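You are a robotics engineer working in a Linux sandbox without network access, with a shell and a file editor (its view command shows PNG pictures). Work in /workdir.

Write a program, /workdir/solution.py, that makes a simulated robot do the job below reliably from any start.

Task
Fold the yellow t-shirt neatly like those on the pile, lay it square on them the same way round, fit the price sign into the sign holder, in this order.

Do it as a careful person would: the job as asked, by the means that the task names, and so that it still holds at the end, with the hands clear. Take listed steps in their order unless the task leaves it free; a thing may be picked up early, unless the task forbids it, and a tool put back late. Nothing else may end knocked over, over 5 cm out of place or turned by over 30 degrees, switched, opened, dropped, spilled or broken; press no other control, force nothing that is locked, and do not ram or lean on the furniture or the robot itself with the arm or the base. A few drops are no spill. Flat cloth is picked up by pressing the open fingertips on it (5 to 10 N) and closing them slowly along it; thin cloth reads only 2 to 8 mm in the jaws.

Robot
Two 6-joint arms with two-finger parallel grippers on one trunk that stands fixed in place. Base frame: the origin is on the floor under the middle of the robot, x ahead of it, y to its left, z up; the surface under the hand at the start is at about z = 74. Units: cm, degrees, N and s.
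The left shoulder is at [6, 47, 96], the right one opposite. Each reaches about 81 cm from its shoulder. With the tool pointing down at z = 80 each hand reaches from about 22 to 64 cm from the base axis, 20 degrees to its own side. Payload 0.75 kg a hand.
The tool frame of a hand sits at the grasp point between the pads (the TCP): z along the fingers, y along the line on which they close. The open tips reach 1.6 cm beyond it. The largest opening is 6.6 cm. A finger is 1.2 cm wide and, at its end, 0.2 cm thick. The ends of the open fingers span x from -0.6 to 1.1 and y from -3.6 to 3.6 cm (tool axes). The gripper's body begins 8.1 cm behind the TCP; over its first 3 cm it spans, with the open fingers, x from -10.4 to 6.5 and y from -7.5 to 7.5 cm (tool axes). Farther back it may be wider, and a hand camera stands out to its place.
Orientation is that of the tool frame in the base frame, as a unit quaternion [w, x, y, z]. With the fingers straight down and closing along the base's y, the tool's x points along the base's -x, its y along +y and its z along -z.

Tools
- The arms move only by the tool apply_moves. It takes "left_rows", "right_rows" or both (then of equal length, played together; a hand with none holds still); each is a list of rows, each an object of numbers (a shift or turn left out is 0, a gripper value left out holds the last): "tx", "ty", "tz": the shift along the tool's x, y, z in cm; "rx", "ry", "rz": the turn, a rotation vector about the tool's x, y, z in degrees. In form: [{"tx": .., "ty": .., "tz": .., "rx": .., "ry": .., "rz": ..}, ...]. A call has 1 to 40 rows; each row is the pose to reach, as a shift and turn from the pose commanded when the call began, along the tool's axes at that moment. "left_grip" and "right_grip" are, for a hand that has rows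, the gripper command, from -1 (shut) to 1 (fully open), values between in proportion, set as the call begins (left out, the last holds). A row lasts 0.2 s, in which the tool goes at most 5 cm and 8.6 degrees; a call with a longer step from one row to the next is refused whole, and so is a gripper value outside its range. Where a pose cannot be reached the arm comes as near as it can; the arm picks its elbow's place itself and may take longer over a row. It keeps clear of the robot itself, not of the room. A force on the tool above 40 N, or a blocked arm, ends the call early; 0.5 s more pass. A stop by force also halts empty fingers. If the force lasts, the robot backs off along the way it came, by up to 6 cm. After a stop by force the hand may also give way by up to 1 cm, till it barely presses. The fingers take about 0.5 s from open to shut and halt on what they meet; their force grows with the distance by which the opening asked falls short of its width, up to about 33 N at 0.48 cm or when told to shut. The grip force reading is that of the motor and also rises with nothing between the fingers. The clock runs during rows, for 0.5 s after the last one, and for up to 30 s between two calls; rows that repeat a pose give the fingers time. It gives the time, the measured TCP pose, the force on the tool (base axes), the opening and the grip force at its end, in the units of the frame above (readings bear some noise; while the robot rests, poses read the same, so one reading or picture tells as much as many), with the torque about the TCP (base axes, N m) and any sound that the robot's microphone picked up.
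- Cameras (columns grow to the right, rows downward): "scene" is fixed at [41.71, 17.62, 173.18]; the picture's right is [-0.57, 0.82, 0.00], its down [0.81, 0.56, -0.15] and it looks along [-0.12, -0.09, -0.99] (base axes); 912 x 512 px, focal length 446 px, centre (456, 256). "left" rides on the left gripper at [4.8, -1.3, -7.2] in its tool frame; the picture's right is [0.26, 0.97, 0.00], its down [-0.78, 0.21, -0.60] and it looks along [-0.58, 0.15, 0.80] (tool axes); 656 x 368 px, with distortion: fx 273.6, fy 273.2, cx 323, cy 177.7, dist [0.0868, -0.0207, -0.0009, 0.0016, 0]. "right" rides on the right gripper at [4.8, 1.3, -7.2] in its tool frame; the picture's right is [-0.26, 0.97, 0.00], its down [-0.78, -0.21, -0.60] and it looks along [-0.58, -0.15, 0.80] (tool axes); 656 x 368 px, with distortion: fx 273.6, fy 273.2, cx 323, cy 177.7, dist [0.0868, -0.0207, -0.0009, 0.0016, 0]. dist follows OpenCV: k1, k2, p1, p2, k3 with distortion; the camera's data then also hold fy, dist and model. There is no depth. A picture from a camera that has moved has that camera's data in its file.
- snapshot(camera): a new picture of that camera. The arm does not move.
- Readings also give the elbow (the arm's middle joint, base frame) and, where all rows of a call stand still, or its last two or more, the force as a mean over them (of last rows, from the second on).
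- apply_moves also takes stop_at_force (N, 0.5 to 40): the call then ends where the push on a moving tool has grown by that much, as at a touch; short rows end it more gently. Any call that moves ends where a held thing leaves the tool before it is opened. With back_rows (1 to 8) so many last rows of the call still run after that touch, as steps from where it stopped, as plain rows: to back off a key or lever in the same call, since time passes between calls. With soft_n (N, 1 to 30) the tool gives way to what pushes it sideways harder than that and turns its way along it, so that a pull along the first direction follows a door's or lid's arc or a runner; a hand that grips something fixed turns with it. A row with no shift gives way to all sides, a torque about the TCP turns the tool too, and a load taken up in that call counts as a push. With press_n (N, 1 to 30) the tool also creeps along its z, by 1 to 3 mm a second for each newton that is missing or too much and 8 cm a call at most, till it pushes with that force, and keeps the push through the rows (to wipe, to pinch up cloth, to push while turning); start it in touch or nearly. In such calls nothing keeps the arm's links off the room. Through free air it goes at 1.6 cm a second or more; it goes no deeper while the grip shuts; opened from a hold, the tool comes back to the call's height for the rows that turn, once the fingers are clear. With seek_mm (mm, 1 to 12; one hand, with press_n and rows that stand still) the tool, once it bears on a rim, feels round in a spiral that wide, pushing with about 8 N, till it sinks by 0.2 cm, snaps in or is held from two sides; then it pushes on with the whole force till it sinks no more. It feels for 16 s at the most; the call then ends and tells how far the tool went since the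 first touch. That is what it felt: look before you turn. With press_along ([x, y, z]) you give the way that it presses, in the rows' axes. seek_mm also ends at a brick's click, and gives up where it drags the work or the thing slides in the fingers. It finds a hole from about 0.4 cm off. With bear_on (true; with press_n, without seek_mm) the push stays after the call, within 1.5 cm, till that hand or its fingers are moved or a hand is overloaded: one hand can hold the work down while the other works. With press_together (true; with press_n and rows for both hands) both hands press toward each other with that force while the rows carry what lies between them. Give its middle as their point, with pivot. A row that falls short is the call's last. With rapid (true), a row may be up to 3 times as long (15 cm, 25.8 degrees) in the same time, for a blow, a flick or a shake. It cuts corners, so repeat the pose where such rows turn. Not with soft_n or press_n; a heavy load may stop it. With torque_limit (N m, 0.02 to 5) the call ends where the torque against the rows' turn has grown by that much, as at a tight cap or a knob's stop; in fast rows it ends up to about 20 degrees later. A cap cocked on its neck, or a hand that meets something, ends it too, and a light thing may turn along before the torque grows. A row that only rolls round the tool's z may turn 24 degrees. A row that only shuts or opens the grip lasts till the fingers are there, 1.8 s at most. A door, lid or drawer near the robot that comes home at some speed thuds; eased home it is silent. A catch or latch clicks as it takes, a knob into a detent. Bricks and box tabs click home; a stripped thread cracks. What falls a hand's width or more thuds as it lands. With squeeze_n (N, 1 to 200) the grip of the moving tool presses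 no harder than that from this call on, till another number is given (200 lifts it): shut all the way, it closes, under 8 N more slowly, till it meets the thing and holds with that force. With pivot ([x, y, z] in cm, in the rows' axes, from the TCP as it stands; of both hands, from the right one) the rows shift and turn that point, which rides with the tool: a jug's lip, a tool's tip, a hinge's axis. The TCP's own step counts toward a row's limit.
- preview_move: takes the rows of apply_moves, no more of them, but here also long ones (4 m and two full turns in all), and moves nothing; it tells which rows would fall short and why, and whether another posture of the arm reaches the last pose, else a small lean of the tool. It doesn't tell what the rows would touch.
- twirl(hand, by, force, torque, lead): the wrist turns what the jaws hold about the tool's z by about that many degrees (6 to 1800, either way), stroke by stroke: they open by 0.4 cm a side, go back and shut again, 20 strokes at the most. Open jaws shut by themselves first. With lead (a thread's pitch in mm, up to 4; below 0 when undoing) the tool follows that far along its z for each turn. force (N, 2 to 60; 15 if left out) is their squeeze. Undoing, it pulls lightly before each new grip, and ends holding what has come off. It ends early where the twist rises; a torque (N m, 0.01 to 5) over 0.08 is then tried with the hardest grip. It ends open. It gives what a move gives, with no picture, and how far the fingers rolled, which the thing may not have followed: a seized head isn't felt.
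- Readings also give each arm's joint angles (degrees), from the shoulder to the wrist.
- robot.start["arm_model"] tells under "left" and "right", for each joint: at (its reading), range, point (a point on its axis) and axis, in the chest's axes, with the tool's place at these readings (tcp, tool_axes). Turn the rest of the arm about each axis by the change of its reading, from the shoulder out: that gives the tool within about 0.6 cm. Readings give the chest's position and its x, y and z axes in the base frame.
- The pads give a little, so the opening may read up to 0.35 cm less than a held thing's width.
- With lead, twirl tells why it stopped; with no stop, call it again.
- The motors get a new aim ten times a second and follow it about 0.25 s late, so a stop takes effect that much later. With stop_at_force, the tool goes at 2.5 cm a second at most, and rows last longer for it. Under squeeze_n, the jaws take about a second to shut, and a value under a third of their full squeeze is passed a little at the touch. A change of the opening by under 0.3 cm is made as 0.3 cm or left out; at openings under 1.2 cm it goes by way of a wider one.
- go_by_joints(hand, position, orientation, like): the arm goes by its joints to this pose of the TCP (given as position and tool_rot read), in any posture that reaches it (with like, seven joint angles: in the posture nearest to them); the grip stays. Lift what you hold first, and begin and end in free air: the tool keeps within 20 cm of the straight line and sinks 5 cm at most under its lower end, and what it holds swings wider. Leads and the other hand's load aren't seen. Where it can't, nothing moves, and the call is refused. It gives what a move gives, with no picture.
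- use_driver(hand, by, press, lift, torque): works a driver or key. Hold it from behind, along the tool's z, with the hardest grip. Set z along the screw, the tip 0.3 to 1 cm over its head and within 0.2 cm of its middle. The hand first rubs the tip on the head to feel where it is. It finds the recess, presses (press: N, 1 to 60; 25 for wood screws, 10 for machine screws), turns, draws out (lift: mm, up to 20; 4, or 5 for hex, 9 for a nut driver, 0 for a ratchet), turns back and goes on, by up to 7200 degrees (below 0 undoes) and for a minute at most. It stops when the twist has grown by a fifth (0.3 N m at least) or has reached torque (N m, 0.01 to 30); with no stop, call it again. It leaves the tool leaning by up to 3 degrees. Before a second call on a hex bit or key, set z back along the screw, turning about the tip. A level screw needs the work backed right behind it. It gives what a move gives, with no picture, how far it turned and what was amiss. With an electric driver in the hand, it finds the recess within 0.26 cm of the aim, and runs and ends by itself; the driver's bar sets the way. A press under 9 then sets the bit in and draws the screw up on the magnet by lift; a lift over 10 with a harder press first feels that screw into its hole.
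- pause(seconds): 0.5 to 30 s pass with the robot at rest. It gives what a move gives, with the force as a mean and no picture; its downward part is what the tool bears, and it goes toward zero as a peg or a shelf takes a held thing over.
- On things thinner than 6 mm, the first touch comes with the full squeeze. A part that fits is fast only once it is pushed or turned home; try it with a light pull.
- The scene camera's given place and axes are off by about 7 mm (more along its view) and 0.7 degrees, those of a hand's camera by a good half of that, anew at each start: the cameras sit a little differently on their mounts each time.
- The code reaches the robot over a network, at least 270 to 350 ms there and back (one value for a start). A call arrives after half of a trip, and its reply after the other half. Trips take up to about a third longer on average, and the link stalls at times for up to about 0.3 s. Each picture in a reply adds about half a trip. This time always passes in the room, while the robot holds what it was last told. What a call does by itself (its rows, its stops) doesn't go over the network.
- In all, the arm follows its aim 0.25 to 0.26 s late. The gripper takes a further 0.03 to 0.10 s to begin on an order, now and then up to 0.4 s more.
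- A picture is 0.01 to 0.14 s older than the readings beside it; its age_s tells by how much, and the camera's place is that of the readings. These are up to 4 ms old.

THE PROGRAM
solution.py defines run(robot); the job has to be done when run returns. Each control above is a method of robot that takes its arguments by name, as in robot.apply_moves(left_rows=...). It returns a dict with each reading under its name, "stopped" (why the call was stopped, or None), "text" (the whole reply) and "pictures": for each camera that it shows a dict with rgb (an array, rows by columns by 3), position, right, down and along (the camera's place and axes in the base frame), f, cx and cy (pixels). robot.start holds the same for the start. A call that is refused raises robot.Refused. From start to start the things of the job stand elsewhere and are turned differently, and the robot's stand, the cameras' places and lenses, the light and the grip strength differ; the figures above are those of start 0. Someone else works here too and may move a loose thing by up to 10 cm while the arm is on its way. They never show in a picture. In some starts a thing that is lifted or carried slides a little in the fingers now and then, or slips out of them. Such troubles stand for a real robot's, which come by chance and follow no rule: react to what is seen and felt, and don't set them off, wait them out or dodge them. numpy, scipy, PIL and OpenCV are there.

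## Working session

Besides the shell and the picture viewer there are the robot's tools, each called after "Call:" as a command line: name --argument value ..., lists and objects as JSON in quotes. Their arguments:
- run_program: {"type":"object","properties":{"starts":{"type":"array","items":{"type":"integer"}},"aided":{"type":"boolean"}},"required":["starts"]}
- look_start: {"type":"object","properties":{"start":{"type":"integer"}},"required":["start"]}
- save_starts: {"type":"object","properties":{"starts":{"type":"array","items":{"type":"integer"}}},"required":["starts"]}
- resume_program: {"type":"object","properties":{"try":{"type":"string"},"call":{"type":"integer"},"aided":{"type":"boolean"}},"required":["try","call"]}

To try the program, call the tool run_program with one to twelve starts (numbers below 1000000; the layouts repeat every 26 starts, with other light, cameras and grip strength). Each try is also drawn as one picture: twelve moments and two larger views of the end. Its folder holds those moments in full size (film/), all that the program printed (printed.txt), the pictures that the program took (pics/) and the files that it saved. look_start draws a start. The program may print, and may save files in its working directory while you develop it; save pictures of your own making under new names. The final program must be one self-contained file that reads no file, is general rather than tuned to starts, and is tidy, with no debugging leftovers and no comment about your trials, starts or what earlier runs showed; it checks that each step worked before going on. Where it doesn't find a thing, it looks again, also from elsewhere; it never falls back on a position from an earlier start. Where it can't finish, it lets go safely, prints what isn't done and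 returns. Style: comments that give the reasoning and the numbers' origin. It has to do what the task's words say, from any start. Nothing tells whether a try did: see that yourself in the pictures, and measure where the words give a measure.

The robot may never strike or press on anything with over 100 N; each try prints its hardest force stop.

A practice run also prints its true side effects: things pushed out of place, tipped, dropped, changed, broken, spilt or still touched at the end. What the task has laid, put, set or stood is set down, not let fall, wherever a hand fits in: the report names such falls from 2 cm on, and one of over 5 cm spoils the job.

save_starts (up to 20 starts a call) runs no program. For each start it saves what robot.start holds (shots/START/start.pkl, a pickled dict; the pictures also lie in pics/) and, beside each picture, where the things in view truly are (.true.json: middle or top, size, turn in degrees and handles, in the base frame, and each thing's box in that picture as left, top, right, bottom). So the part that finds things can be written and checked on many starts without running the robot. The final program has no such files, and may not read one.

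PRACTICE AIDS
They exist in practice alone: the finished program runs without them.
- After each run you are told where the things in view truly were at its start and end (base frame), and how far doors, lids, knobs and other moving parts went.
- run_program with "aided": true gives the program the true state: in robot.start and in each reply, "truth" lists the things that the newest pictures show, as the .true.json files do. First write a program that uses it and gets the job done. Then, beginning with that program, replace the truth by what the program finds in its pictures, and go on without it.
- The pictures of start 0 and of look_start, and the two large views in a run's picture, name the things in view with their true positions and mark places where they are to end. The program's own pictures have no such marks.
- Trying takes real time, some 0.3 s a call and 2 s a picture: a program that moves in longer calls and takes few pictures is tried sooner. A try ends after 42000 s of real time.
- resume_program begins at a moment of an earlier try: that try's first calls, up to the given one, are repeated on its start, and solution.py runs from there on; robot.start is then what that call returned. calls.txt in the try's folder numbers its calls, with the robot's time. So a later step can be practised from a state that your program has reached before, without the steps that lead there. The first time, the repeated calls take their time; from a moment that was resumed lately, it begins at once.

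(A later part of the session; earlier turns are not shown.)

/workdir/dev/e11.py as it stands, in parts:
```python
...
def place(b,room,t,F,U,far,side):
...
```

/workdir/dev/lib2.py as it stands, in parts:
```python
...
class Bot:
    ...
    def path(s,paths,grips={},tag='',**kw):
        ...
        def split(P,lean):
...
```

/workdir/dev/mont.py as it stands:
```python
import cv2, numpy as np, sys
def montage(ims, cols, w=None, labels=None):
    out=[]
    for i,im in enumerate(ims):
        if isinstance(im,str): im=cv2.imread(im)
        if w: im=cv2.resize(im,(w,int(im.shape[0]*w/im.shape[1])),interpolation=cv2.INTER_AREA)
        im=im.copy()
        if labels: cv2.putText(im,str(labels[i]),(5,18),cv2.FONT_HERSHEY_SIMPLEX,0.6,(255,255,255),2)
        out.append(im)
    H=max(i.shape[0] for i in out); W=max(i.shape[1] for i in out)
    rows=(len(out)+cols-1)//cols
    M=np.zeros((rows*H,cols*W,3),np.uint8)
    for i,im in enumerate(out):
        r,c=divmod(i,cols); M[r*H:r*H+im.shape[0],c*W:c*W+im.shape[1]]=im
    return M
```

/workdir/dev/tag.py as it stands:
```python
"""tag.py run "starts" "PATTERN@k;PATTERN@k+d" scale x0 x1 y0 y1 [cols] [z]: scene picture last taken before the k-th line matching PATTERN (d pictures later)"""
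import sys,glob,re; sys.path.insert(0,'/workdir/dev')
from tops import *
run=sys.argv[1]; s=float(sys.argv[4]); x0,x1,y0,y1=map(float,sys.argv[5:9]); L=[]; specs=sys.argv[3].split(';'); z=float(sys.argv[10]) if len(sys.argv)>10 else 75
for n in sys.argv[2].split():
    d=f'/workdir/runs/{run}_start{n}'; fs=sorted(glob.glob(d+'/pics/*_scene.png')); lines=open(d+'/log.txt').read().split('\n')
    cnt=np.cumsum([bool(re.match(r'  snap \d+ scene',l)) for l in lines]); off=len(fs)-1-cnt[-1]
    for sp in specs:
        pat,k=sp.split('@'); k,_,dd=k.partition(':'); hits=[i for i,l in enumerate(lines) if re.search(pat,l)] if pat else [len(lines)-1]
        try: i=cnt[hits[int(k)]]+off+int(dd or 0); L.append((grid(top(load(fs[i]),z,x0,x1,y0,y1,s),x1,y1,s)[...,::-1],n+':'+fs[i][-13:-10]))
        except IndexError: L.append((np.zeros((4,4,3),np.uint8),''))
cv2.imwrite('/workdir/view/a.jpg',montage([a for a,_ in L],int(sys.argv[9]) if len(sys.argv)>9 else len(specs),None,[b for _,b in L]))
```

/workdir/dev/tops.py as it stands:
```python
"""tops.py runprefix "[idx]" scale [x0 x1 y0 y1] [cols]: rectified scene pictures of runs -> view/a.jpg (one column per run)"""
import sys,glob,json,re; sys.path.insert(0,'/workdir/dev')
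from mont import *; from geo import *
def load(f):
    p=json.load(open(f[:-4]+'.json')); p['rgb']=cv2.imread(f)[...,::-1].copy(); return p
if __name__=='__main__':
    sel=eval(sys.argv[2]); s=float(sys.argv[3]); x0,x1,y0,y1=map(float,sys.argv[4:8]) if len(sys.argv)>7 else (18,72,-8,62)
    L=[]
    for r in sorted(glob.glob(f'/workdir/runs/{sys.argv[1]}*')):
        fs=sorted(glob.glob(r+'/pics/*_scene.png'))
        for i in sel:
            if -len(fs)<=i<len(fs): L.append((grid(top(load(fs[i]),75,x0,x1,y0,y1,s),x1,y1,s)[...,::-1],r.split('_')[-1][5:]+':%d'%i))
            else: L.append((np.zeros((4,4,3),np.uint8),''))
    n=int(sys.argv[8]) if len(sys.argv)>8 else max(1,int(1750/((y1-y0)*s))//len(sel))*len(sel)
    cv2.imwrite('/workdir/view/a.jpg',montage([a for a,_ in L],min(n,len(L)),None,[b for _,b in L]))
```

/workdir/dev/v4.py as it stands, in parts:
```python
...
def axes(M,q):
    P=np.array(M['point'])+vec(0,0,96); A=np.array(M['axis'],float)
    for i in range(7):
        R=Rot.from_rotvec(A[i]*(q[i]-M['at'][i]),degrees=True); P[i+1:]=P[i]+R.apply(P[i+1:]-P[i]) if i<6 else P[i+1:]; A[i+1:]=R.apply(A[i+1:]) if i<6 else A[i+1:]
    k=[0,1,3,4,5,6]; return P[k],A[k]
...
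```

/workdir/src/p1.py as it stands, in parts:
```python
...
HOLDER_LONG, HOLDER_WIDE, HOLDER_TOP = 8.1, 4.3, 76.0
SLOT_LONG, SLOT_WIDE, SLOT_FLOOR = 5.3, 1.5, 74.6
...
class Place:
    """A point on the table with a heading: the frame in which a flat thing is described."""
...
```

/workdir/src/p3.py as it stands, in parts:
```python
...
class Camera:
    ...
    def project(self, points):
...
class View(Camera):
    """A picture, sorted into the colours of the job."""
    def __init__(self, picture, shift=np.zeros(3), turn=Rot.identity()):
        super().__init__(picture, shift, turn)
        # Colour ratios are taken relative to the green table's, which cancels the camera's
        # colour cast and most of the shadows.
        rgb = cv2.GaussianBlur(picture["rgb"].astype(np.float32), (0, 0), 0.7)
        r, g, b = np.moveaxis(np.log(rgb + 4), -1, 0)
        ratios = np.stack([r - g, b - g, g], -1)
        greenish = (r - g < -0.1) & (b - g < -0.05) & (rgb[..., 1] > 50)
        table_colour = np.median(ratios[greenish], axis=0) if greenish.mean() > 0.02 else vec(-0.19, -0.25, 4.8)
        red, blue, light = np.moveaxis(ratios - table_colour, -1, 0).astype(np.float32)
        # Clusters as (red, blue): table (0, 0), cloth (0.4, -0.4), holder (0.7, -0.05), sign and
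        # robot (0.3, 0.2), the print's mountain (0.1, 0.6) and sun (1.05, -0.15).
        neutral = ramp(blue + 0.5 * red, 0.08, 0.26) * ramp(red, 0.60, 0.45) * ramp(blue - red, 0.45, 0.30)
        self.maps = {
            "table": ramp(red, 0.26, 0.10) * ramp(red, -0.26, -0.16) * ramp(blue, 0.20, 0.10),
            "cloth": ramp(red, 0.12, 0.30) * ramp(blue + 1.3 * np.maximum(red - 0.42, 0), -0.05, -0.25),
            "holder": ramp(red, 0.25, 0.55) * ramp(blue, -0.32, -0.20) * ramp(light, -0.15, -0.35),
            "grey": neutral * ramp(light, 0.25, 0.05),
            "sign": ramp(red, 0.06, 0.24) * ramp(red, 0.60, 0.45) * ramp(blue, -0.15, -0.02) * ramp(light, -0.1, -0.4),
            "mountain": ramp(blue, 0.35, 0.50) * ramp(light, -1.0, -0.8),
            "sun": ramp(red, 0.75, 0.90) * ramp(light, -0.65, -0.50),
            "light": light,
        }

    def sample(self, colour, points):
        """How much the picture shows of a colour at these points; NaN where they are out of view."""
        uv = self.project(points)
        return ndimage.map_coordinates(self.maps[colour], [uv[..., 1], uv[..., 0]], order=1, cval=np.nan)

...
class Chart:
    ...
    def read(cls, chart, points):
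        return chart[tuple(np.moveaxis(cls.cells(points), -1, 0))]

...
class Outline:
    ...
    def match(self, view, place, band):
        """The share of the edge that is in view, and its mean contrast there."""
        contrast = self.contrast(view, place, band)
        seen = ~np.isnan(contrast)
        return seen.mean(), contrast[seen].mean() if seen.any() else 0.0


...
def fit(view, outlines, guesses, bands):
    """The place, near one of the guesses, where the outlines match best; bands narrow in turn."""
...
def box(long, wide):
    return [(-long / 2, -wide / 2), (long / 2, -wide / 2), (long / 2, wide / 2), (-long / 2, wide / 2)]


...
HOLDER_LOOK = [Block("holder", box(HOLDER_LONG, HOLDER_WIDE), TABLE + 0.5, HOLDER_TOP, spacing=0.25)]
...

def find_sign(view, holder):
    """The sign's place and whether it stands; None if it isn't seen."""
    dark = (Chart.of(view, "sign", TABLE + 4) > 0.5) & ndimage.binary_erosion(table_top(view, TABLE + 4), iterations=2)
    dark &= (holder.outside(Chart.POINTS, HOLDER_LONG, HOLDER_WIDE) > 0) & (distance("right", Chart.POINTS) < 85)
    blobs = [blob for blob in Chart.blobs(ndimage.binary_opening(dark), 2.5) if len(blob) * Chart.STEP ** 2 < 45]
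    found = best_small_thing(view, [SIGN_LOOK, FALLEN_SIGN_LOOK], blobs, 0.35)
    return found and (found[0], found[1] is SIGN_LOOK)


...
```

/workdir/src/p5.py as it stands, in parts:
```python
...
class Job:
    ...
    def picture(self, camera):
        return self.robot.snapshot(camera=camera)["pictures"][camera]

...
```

View /workdir/view/a.jpg

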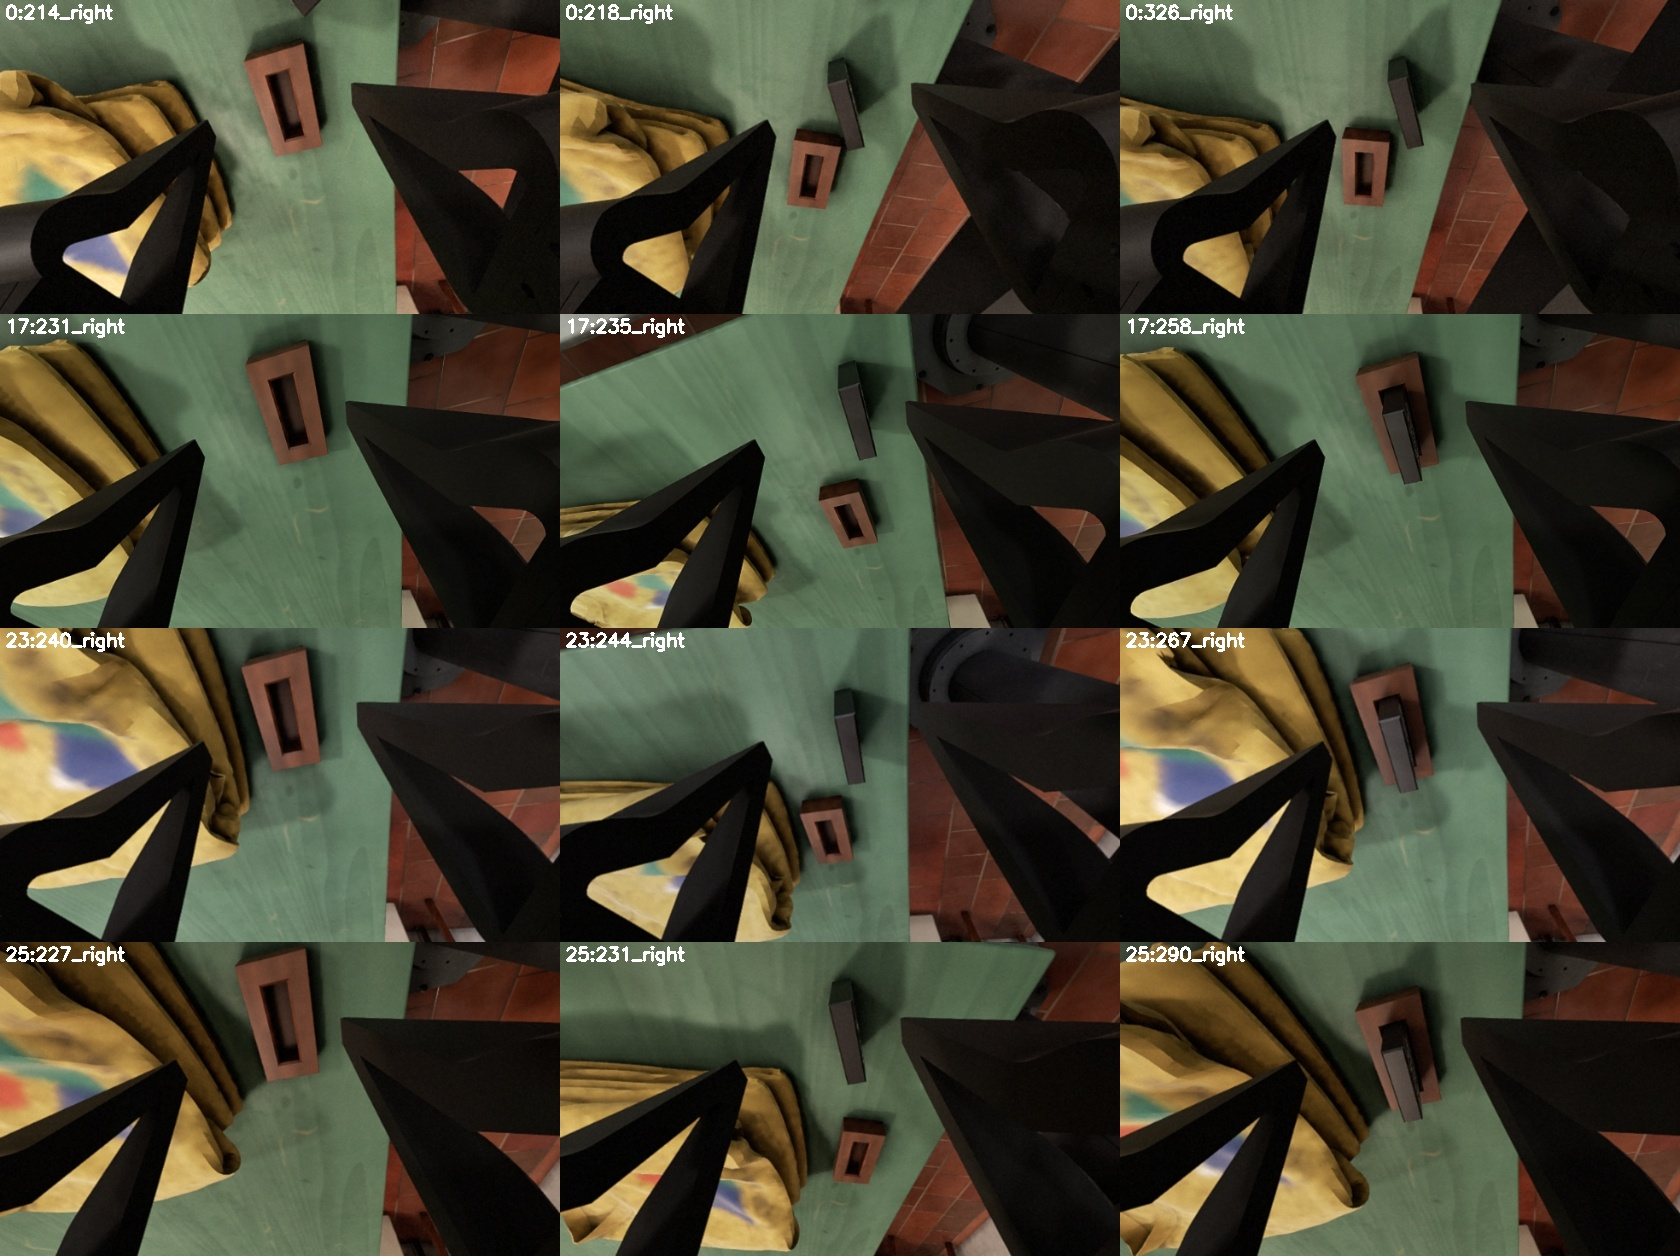

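```bash
cd /workdir; cat > dev/hf.py <<'E'
"""holder fit in close views, with overlay"""
import sys,glob,re,json; sys.path.insert(0,'/workdir/dev')
from tops import load,montage
import cv2,numpy as np
exec(''.join(open(f'/workdir/src/p{k}.py').read() for k in (1,2,3)))
log=lambda *a:None
L=[];N=[]
for d in sorted(glob.glob('/workdir/runs/032_start*')):
    fs=sorted(glob.glob(d+'/pics/*_right.png'))[1:]; lines=open(d+'/log.txt').read().split('\n')
    H=[l for l in lines if l.startswith('SURVEY')][0]; hx,hy,hh=map(float,re.match(r'SURVEY \((\S+) (\S+) h(\S+)\)',H).groups()); place=Place((hx,hy),hh)
    k=0
    for i,l in enumerate(lines):
        if re.match(r'  snap \d+ right',l):
            if lines[i+1].startswith('REFINE (%.1f %.1f'%(hx,hy)): break
            k+=1
    p=load(fs[k]); v=View(p)
    guesses = [Place(place(ahead, left), place.heading) for ahead in np.arange(-2, 2.1) for left in np.arange(-2, 2.1, 0.5)]
    f=fit(v,HOLDER_LOOK,guesses,(0.6,0.3,0.15)); m=HOLDER_LOOK[0].match(v,f,0.3)
    im=p['rgb'][...,::-1].copy(); c=v.project(f(0,0,76)).astype(int); x0,y0=max(c[0]-60,0),max(c[1]-90,0)
    im=cv2.resize(im[y0:y0+180,x0:x0+120],None,fx=2.2,fy=2.2)
    for B in (box(HOLDER_LONG,HOLDER_WIDE),box(SLOT_LONG,SLOT_WIDE)):
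        q=(v.project(np.array([f(a,b,76) for a,b in B]))-(x0,y0)+0.5)*2.2-0.5; cv2.polylines(im,[np.round(q*16).astype(np.int32)],True,(255,255,0),1,cv2.LINE_AA,4)
    L.append(im); N.append(d.split('start')[-1])
    top=np.array([f(a,b,76) for a in(-3.3,3.3) for b in(-1.5,0,1.5)])
    print(N[-1],np.round(f.origin[:2],2),round(f.heading,1),np.round(m,2),'light',v.sample('light',top).round(2).mean().round(2),'holder',v.sample('holder',top).mean().round(2))
cv2.imwrite('/workdir/view/a.jpg',montage(L,6,None,N))
E
python3 dev/hf.py; sed -i 's/"holder": ramp(red, 0.25, 0.55) \* ramp(blue, -0.32, -0.20) \* ramp(light, -0.15, -0.35),/"holder": ramp(red, 0.25, 0.55) * ramp(blue, -0.32, -0.20) * ramp(light, 0.2, 0),/' src/p3.py; python3 dev/hf.py; ls dev | tr '\n' ' '
```

```text
0 [33.18  1.96] 87.8 [1.   0.37] light -0.33 holder 0.64
13 [38.15 -3.27] 87.4 [1.   0.66] light -0.45 holder 0.96
17 [43.93 -4.6 ] 91.7 [1.   0.49] light -0.48 holder 1.0
18 [43.6   0.85] 85.6 [0.97 0.59] light -0.49 holder 1.0
2 [ 33.63 -18.7 ] 90.3 [1.   0.74] light -0.45 holder 1.0
20 [33.94 -8.88] 89.7 [1.   0.59] light -0.41 holder 0.92
22 [38.6 -4.8] 90.1 [1.   0.69] light -0.47 holder 0.93
23 [43.62 -9.32] 89.3 [1.   0.43] light -0.48 holder 0.99
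25 [44.16 -5.24] 86.3 [0.96 0.67] light -0.45 holder 0.87
5 [37.97 -0.19] 93.4 [0.93 0.63] light -0.4 holder 0.85
8 [ 33.2  -13.05] 90.0 [1.  0.7] light -0.43 holder 0.95
9 [38.35 -4.23] 86.4 [1.   0.65] light -0.46 holder 0.91
0 [33.18  1.96] 87.8 [1.   0.37] light -0.32 holder 0.75
13 [38.12 -3.26] 87.4 [1.   0.77] light -0.45 holder 1.0
17 [43.93 -4.6 ] 91.7 [1.  0.5] light -0.48 holder 1.0
18 [43.61  0.88] 85.7 [0.98 0.59] light -0.48 holder 1.0
2 [ 33.61 -18.7 ] 91.0 [1.  0.8] light -0.45 holder 1.0
20 [33.87 -8.89] 91.9 [1.   0.68] light -0.43 holder 0.99
22 [38.57 -4.78] 90.7 [1.   0.76] light -0.48 holder 0.99
23 [43.62 -9.32] 89.3 [1.   0.43] light -0.48 holder 0.99
25 [44.14 -5.25] 86.1 [0.96 0.76] light -0.45 holder 0.98
5 [37.95 -0.18] 93.6 [0.93 0.77] light -0.4 holder 0.96
8 [ 33.19 -13.03] 90.0 [1.   0.74] light -0.43 holder 0.97
9 [38.32 -4.23] 86.6 [1.   0.74] light -0.46 holder 0.98
chain.py clr.py clr2.py clr3.py clr4.py clr5.py clr6.py colors.py cover.py dbl.py dh.py e1.py e10.py e11.py e12.py e13.py e14.py e15.py e16.py e17.py e18.py e19.py e2.py e20.py e21.py e22.py e23.py e3.py e4.py e5.py e6.py e7.py e8.py e9.py fitclear.py fp.py geo.py hang.py heaps.py hf.py hp.py lay.py lib0.py lib1.py lib2.py mock.py mont.py pin.py plan.py plantest.py pt2.py pt3.py pt4.py reach.py rows.py shift.py shift2.py shift3.py show.py tag.py tops.py v1.py v10.py v11.py v12.py v13.py v14.py v15.py v16.py v17.py v18.py v19.py v2.py v20.py v3.py v4.py v5.py v6.py v7.py v8.py v9.py 
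```

View /workdir/view/a.jpg

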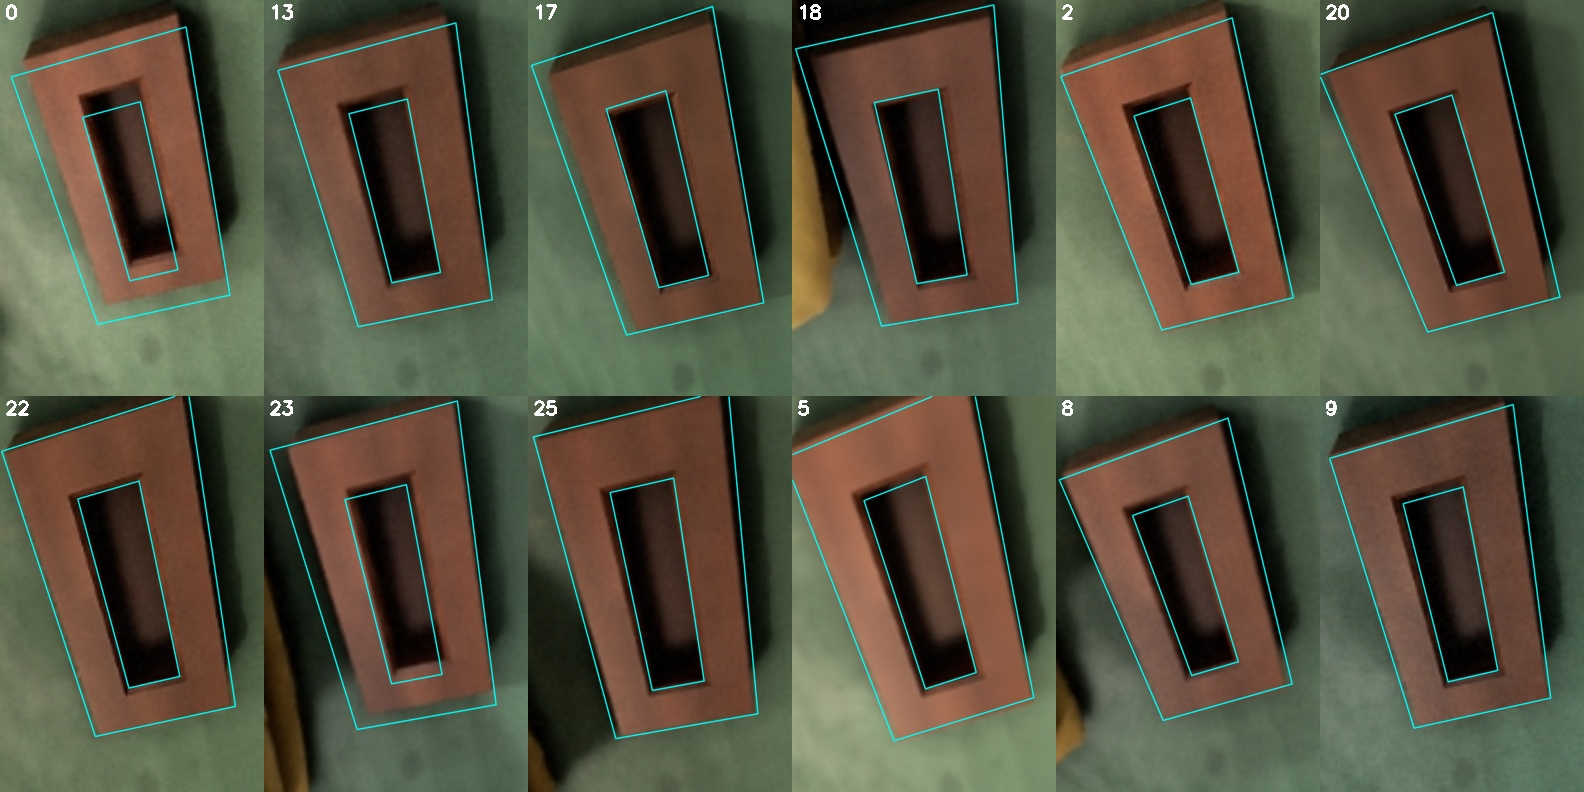

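```bash
cd /workdir; sed -i 's/ramp(blue, -0.32, -0.20) \* ramp(light, 0.2, 0),/ramp(blue, -0.32, -0.20) * ramp(light, -0.05, -0.25),/' src/p3.py; python3 - <<'E'
p=open('src/p3.py').read()
p=p.replace('''def find_sign(view, holder):''','''def fit_closely(view, look, place, backs):
    """A small thing near that place in a hand camera's picture. Its size there tells how far behind
    its given place the camera is, out of the distances in backs. Gives place and distance, or None."""
    guesses = [Place(place(ahead, left), place.heading) for ahead in np.arange(-2, 2.1) for left in np.arange(-2, 2.1, 0.5)]
    found = []
    for back in backs:
        moved = copy.copy(view)
        moved.position = view.position - back * view.axes[2]
        place = fit(moved, look, guesses, (0.6, 0.3, 0.15))
        seen, contrast = look[0].match(moved, place, 0.3)
        if seen > 0.5 and contrast > 0.35:
            found.append((contrast, back, place))
    log('CLOSE', sorted(found)[-1:])  #DEV
    return max(found)[:0:-1] if found else None


def find_sign(view, holder):''')
open('src/p3.py','w').write(p)
p=open('dev/hf.py').read()
p=p.replace("f=fit(v,HOLDER_LOOK,guesses,(0.6,0.3,0.15));","f,back=fit_closely(v,HOLDER_LOOK,place,np.arange(-1.5,2.6,.25)); v.position=v.position-back*v.axes[2]; print(back,round(p['f']),end=' ');")
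open('dev/hf.py','w').write(p)
E
time python3 dev/hf.py
```

```text
1.75 274 0 [32.77  1.28] 87.6 [1.   0.71] light -0.36 holder 0.96
0.25 274 13 [38.09 -3.26] 88.0 [1.   0.78] light -0.44 holder 1.0
1.25 274 17 [43.61 -4.64] 91.8 [1.   0.83] light -0.5 holder 1.0
1.75 274 18 [43.32  0.67] 85.8 [1.   0.68] light -0.49 holder 1.0
0.0 274 2 [ 33.61 -18.7 ] 91.1 [1.  0.8] light -0.45 holder 1.0
0.75 274 20 [33.8  -8.91] 90.6 [1.   0.82] light -0.42 holder 0.99
0.5 274 22 [38.48 -4.87] 90.9 [1.   0.84] light -0.48 holder 0.98
1.5 274 23 [43.28 -9.94] 90.0 [1.   0.85] light -0.48 holder 0.98
0.5 274 25 [44.09 -5.38] 86.1 [0.98 0.83] light -0.45 holder 0.95
0.25 274 5 [37.9  -0.27] 94.0 [0.94 0.73] light -0.4 holder 0.94
0.5 274 8 [ 33.14 -13.08] 90.1 [1.   0.78] light -0.42 holder 0.97
0.5 274 9 [38.25 -4.29] 87.2 [1.   0.76] light -0.46 holder 0.98
real	0m24.208s
user	0m24.341s
sys	0m0.048s
```

View /workdir/view/a.jpg

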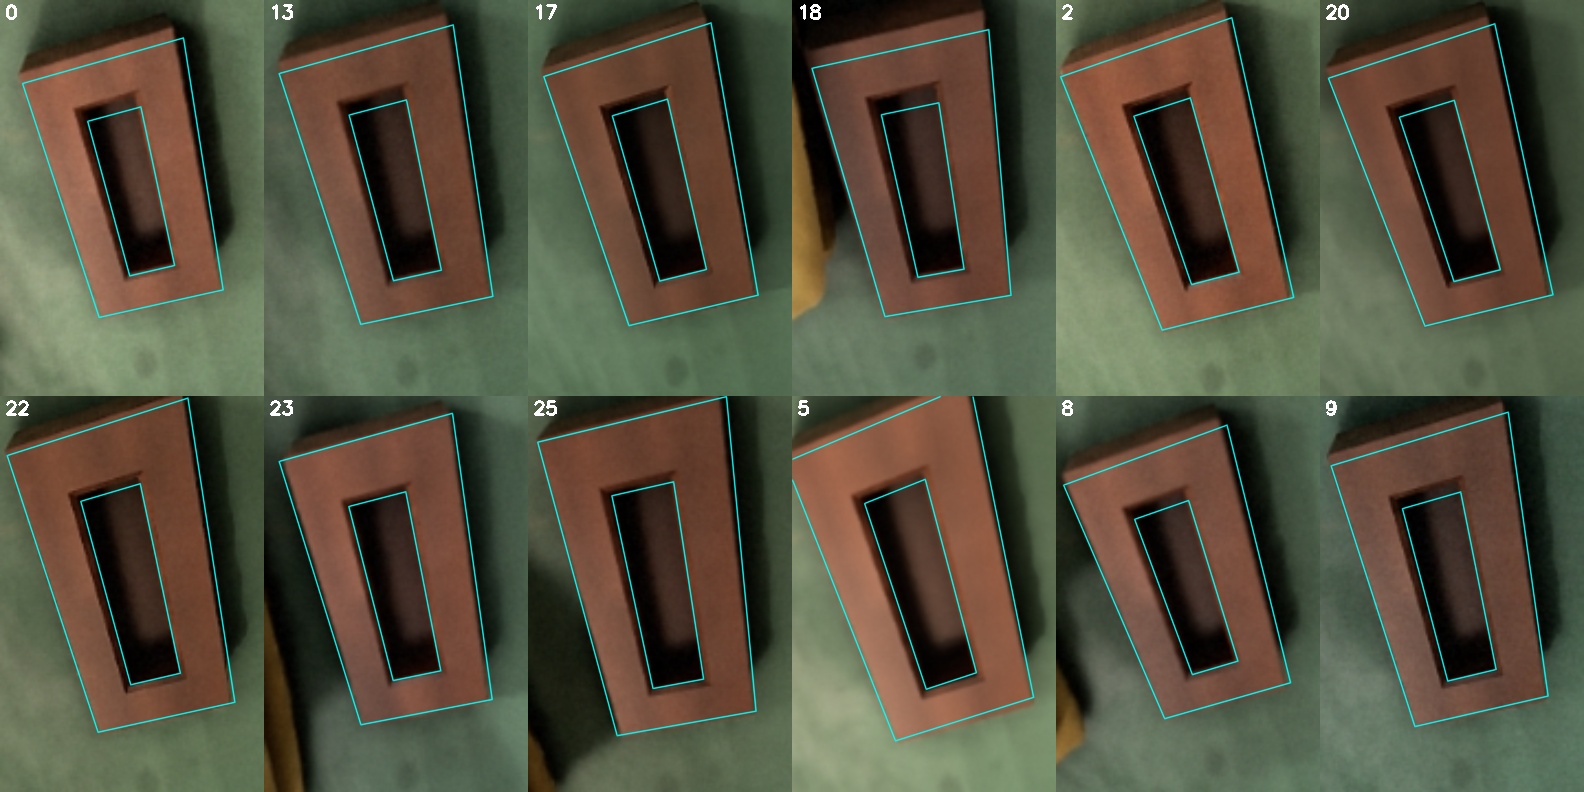

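```bash
cd /workdir; sed -n '/^HEAP/,/^FLAT (/p' runs/032_start13/log.txt | grep -vE "park|FIND PILE|drag|hover" | sed -E "s/ w=[0-9]+//; s/ t=[0-9.]+//; s/F\[[^]]*\]//g; s/  +/ /g" | cut -c1-215 | tail -42; python3 dev/tag.py 032 "13" "^HEAP@0;^HEAP@1;^HEAP@2;^HEAP@3" 7 24 76 -6 52 4 76
```

```text
 snap 50 scene ('own', [[38.1, 29.4, 74.2], [44.3, 25.5, 74.1], [54.2, 16.6, 74.1], [46.7, 35.1, 74.1]], [55.6, 19.5, 74.5], 80.2) ([59.1, 3.4], -26.0) ([59.0, 4.3], -29.0)
DISTURBED 0.0
 snap 58 scene ('own', [[38.1, 29.4, 74.2], [44.3, 25.5, 74.1], [53.9, 16.3, 74.1], [46.7, 35.1, 74.1]], [55.6, 19.5, 74.5], 80.2)
PILE want (56.4 -8.5 h-9.1) got (55.6 -7.6 h-8.1) 0.0
 snap 59 scene ('own', [[38.1, 29.4, 74.2], [44.3, 25.5, 74.1], [53.9, 16.3, 74.1], [46.7, 35.1, 74.1]], [55.6, 19.5, 74.5], 80.2)
HEAP 363.0 [46.78 25.73 0. ] [52.76 16.92 0. ] [46.22 35.67 0. ] -8.02 10.99 [41. 13. 0.]
TIPS 1.3 0.7
 snap 61 scene ('own', [[38.1, 29.4, 74.2], [44.3, 25.5, 74.1], [53.9, 16.3, 74.1], [46.7, 35.1, 74.1]], [55.6, 19.5, 74.5], 80.2) ([55.8, -8.0], -8.0) ([55.7, -8.3], -10.0)
DISTURBED 0.0
[62 pinch] l [52.7 17.1 78. ] e[-0.1 0.3 -0.4] o3.96 g0.0 q[58 1 69 0] 
[63 pinch] l [52.9 17. 76.1] e[-0. 0.4 -0.1] o3.96 g0.1 q[57 1 68 0] 
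[64 pinch] l [53. 16.9 76.1] e[-0. 0.4 -0.1] o3.96 g0.2 q[56 1 68 0] 
[65 pinch] l [53.1 16.8 76. ] e[ 0.2 -0.1 -0.1] o1.12 g3.2 q[56 1 67 0] 
[66 pinch] l [53.1 16.8 76. ] e[ 0. -0. 0.3] o0.69 g21.8 q[56 1 67 0] 
[67 carry] l [41. 13.3 76. ] e[-0.1 0.4 -1.5] o0.69 g21.2 q[83 1 55 12] 
[68 release] l [40.8 13.2 76. ] e[-0.3 0.3 -1.5] o2.97 g0.0 q[83 1 55 12] 
[69 release] l [40.4 13.1 84.1] e[-0.7 0.2 -2.4] o3.0 g0.0 q[80 1 68 12] 
 snap 72 scene ('own', [[37.1, 31.5, 74.2], [39.1, 24.2, 74.1], [41.0, 11.2, 74.1], [47.3, 33.8, 74.1]], [45.3, 13.5, 75.8], 80.4)
HEAP 430.31 [41.87 23.83 0. ] [38.51 12.66 0. ] [46.5 34.68 0. ] 4.47 6.43 [41. 13. 0.]
TIPS 2.9 1.2
 snap 74 scene ('own', [[37.1, 31.5, 74.2], [39.1, 24.2, 74.1], [41.0, 11.2, 74.1], [47.3, 33.8, 74.1]], [45.3, 13.5, 75.8], 80.4) ([55.8, -8.0], -8.0) ([55.7, -8.3], -10.0)
DISTURBED 0.0
[75 pinch] l [46.4 34.7 78.5] e[-0.2 0.1 0.2] o3.99 g0.1 q[102 1 48 87] | r [38.1 11.7 77.8] e[-0.2 -0.3 -0.6] o3.99 g0.0 q[ 45 7 47 -13] 
[76 pinch] l [46.3 34.7 76. ] e[-0.5 0.2 -0.2] o3.99 g0.1 q[102 1 45 87] | r [38.3 12. 76.2] e[-0.3 -0.2 -0.1] o3.99 g0.0 q[ 43 8 46 -14] 
[77 pinch] l [46.4 34.6 75.9] e[-0.4 0.1 -0.3] o4.03 g1.4 q[102 2 44 87] 
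[78 pinch] l [46.4 34.6 75.9] e[ 0.1 -0. 0. ] o1.12 g1.7 q[102 2 44 86] 
[79 pinch] l [46.6 34.6 75.9] e[ 0.2 -0.1 0.3] o0.36 g33.2 q[102 2 44 86] 
[80 pinch] r [38.4 12.1 76.2] e[-0.2 -0.1 -0.1] o3.99 g0.0 q[ 42 8 45 -14] 
[81 pinch] r [38.6 12.1 76.2] e[ 0.2 -0. -0. ] o1.09 g0.5 q[ 42 8 45 -14] 
[82 pinch] r [38.7 12.3 76.2] e[0. 0.2 0.3] o0.4 g7.2 q[ 42 7 45 -14] 
[83 carry] l [63.9 30. 95.9] e[-0.3 -0.9 -0.8] o0.33 g33.4 q[41 2 80 1] | r [ 54.3 -10.3 93.2] e[-0.9 0.7 -3.6] o0.43 g7.8 q[37 2 82 0] 
 snap 84 scene ('own', [[53.9, 30.1, 74.2], [57.1, 6.9, 74.1], [56.9, -11.2, 88.7], [63.8, 29.9, 94.0]], [60.5, 12.6, 82.4], 96.2) ([55.8, -8.0], -8.0) ([55.7, -8.3], -10.0)
FLAT PLAN (40.2 36.0 h-50.0)
[85 carry] l [ 65.7 39.9 114.8] e[ 0.6 -1.1 -2.9] o0.33 g33.1 q[37 1 75 0] | r [ 31.6 12.4 116.8] e[ 0.7 -0. -1.3] o0.4 g7.3 q[37 0 58 0] 
[86 spread] l [ 59.8 47.2 114.7] e[ 0.5 -0.7 -2.5] o0.33 g33.4 q[41 1 90 0] | r [ 26.3 19.5 117.1] e[ 1.1 0.2 -1.3] o0.4 g7.4 q[33 1 44 0] 
[87 carry] l [ 57.1 49.6 114.8] e[-0.3 -0.6 -0.3] o0.33 g33.3 q[39 1 98 0] | r [ 24.1 21.7 114.9] e[ 0.8 0.1 -1.6] o0.4 g6.3 q[33 1 40 0] 
 snap 88 scene ('own', [[51.4, 48.7, 89.0], [31.0, 29.7, 89.9], [24.9, 21.6, 111.1], [57.0, 49.5, 112.8]], [42.1, 36.7, 102.0], 115.9)
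[89 carry] l [75.6 27.3 80.7] e[-0.6 -0.9 -0.9] o0.33 g32.3 q[41 1 30 1] | r [41.9 -0.4 80.6] e[ 0. 0.2 -0. ] o0.4 g6.0 q[66 1 51 0] 
[90 release] l [75.9 28.3 80.6] e[-0.2 -0. -1. ] o4.03 g0.0 q[41 0 30 1] | r [41.6 -0.5 80.1] e[-0.2 0.1 -0.5] o3.99 g0.1 q[66 1 51 0] 
[91 release] l [75.6 28.4 86.4] e[-0.4 0.2 -4.3] o4.03 g0.0 q[37 0 41 1] | r [41.3 -0.8 86. ] e[-0.5 -0.3 -3.6] o3.99 g0.0 q[60 1 64 0] 
 snap 95 scene ('own', [[62.9, 37.6, 74.2], [35.2, 25.8, 74.2], [41.3, -3.8, 74.1], [70.1, 21.4, 74.2]], [50.8, 17.1, 74.2], 78.7)
FLAT (54.6 18.9 h-50.0) (47.9 33.3 h-72.1) 1.0 0.6687246 0.95 [23.67 -2.29 25.2 -0.75]
```

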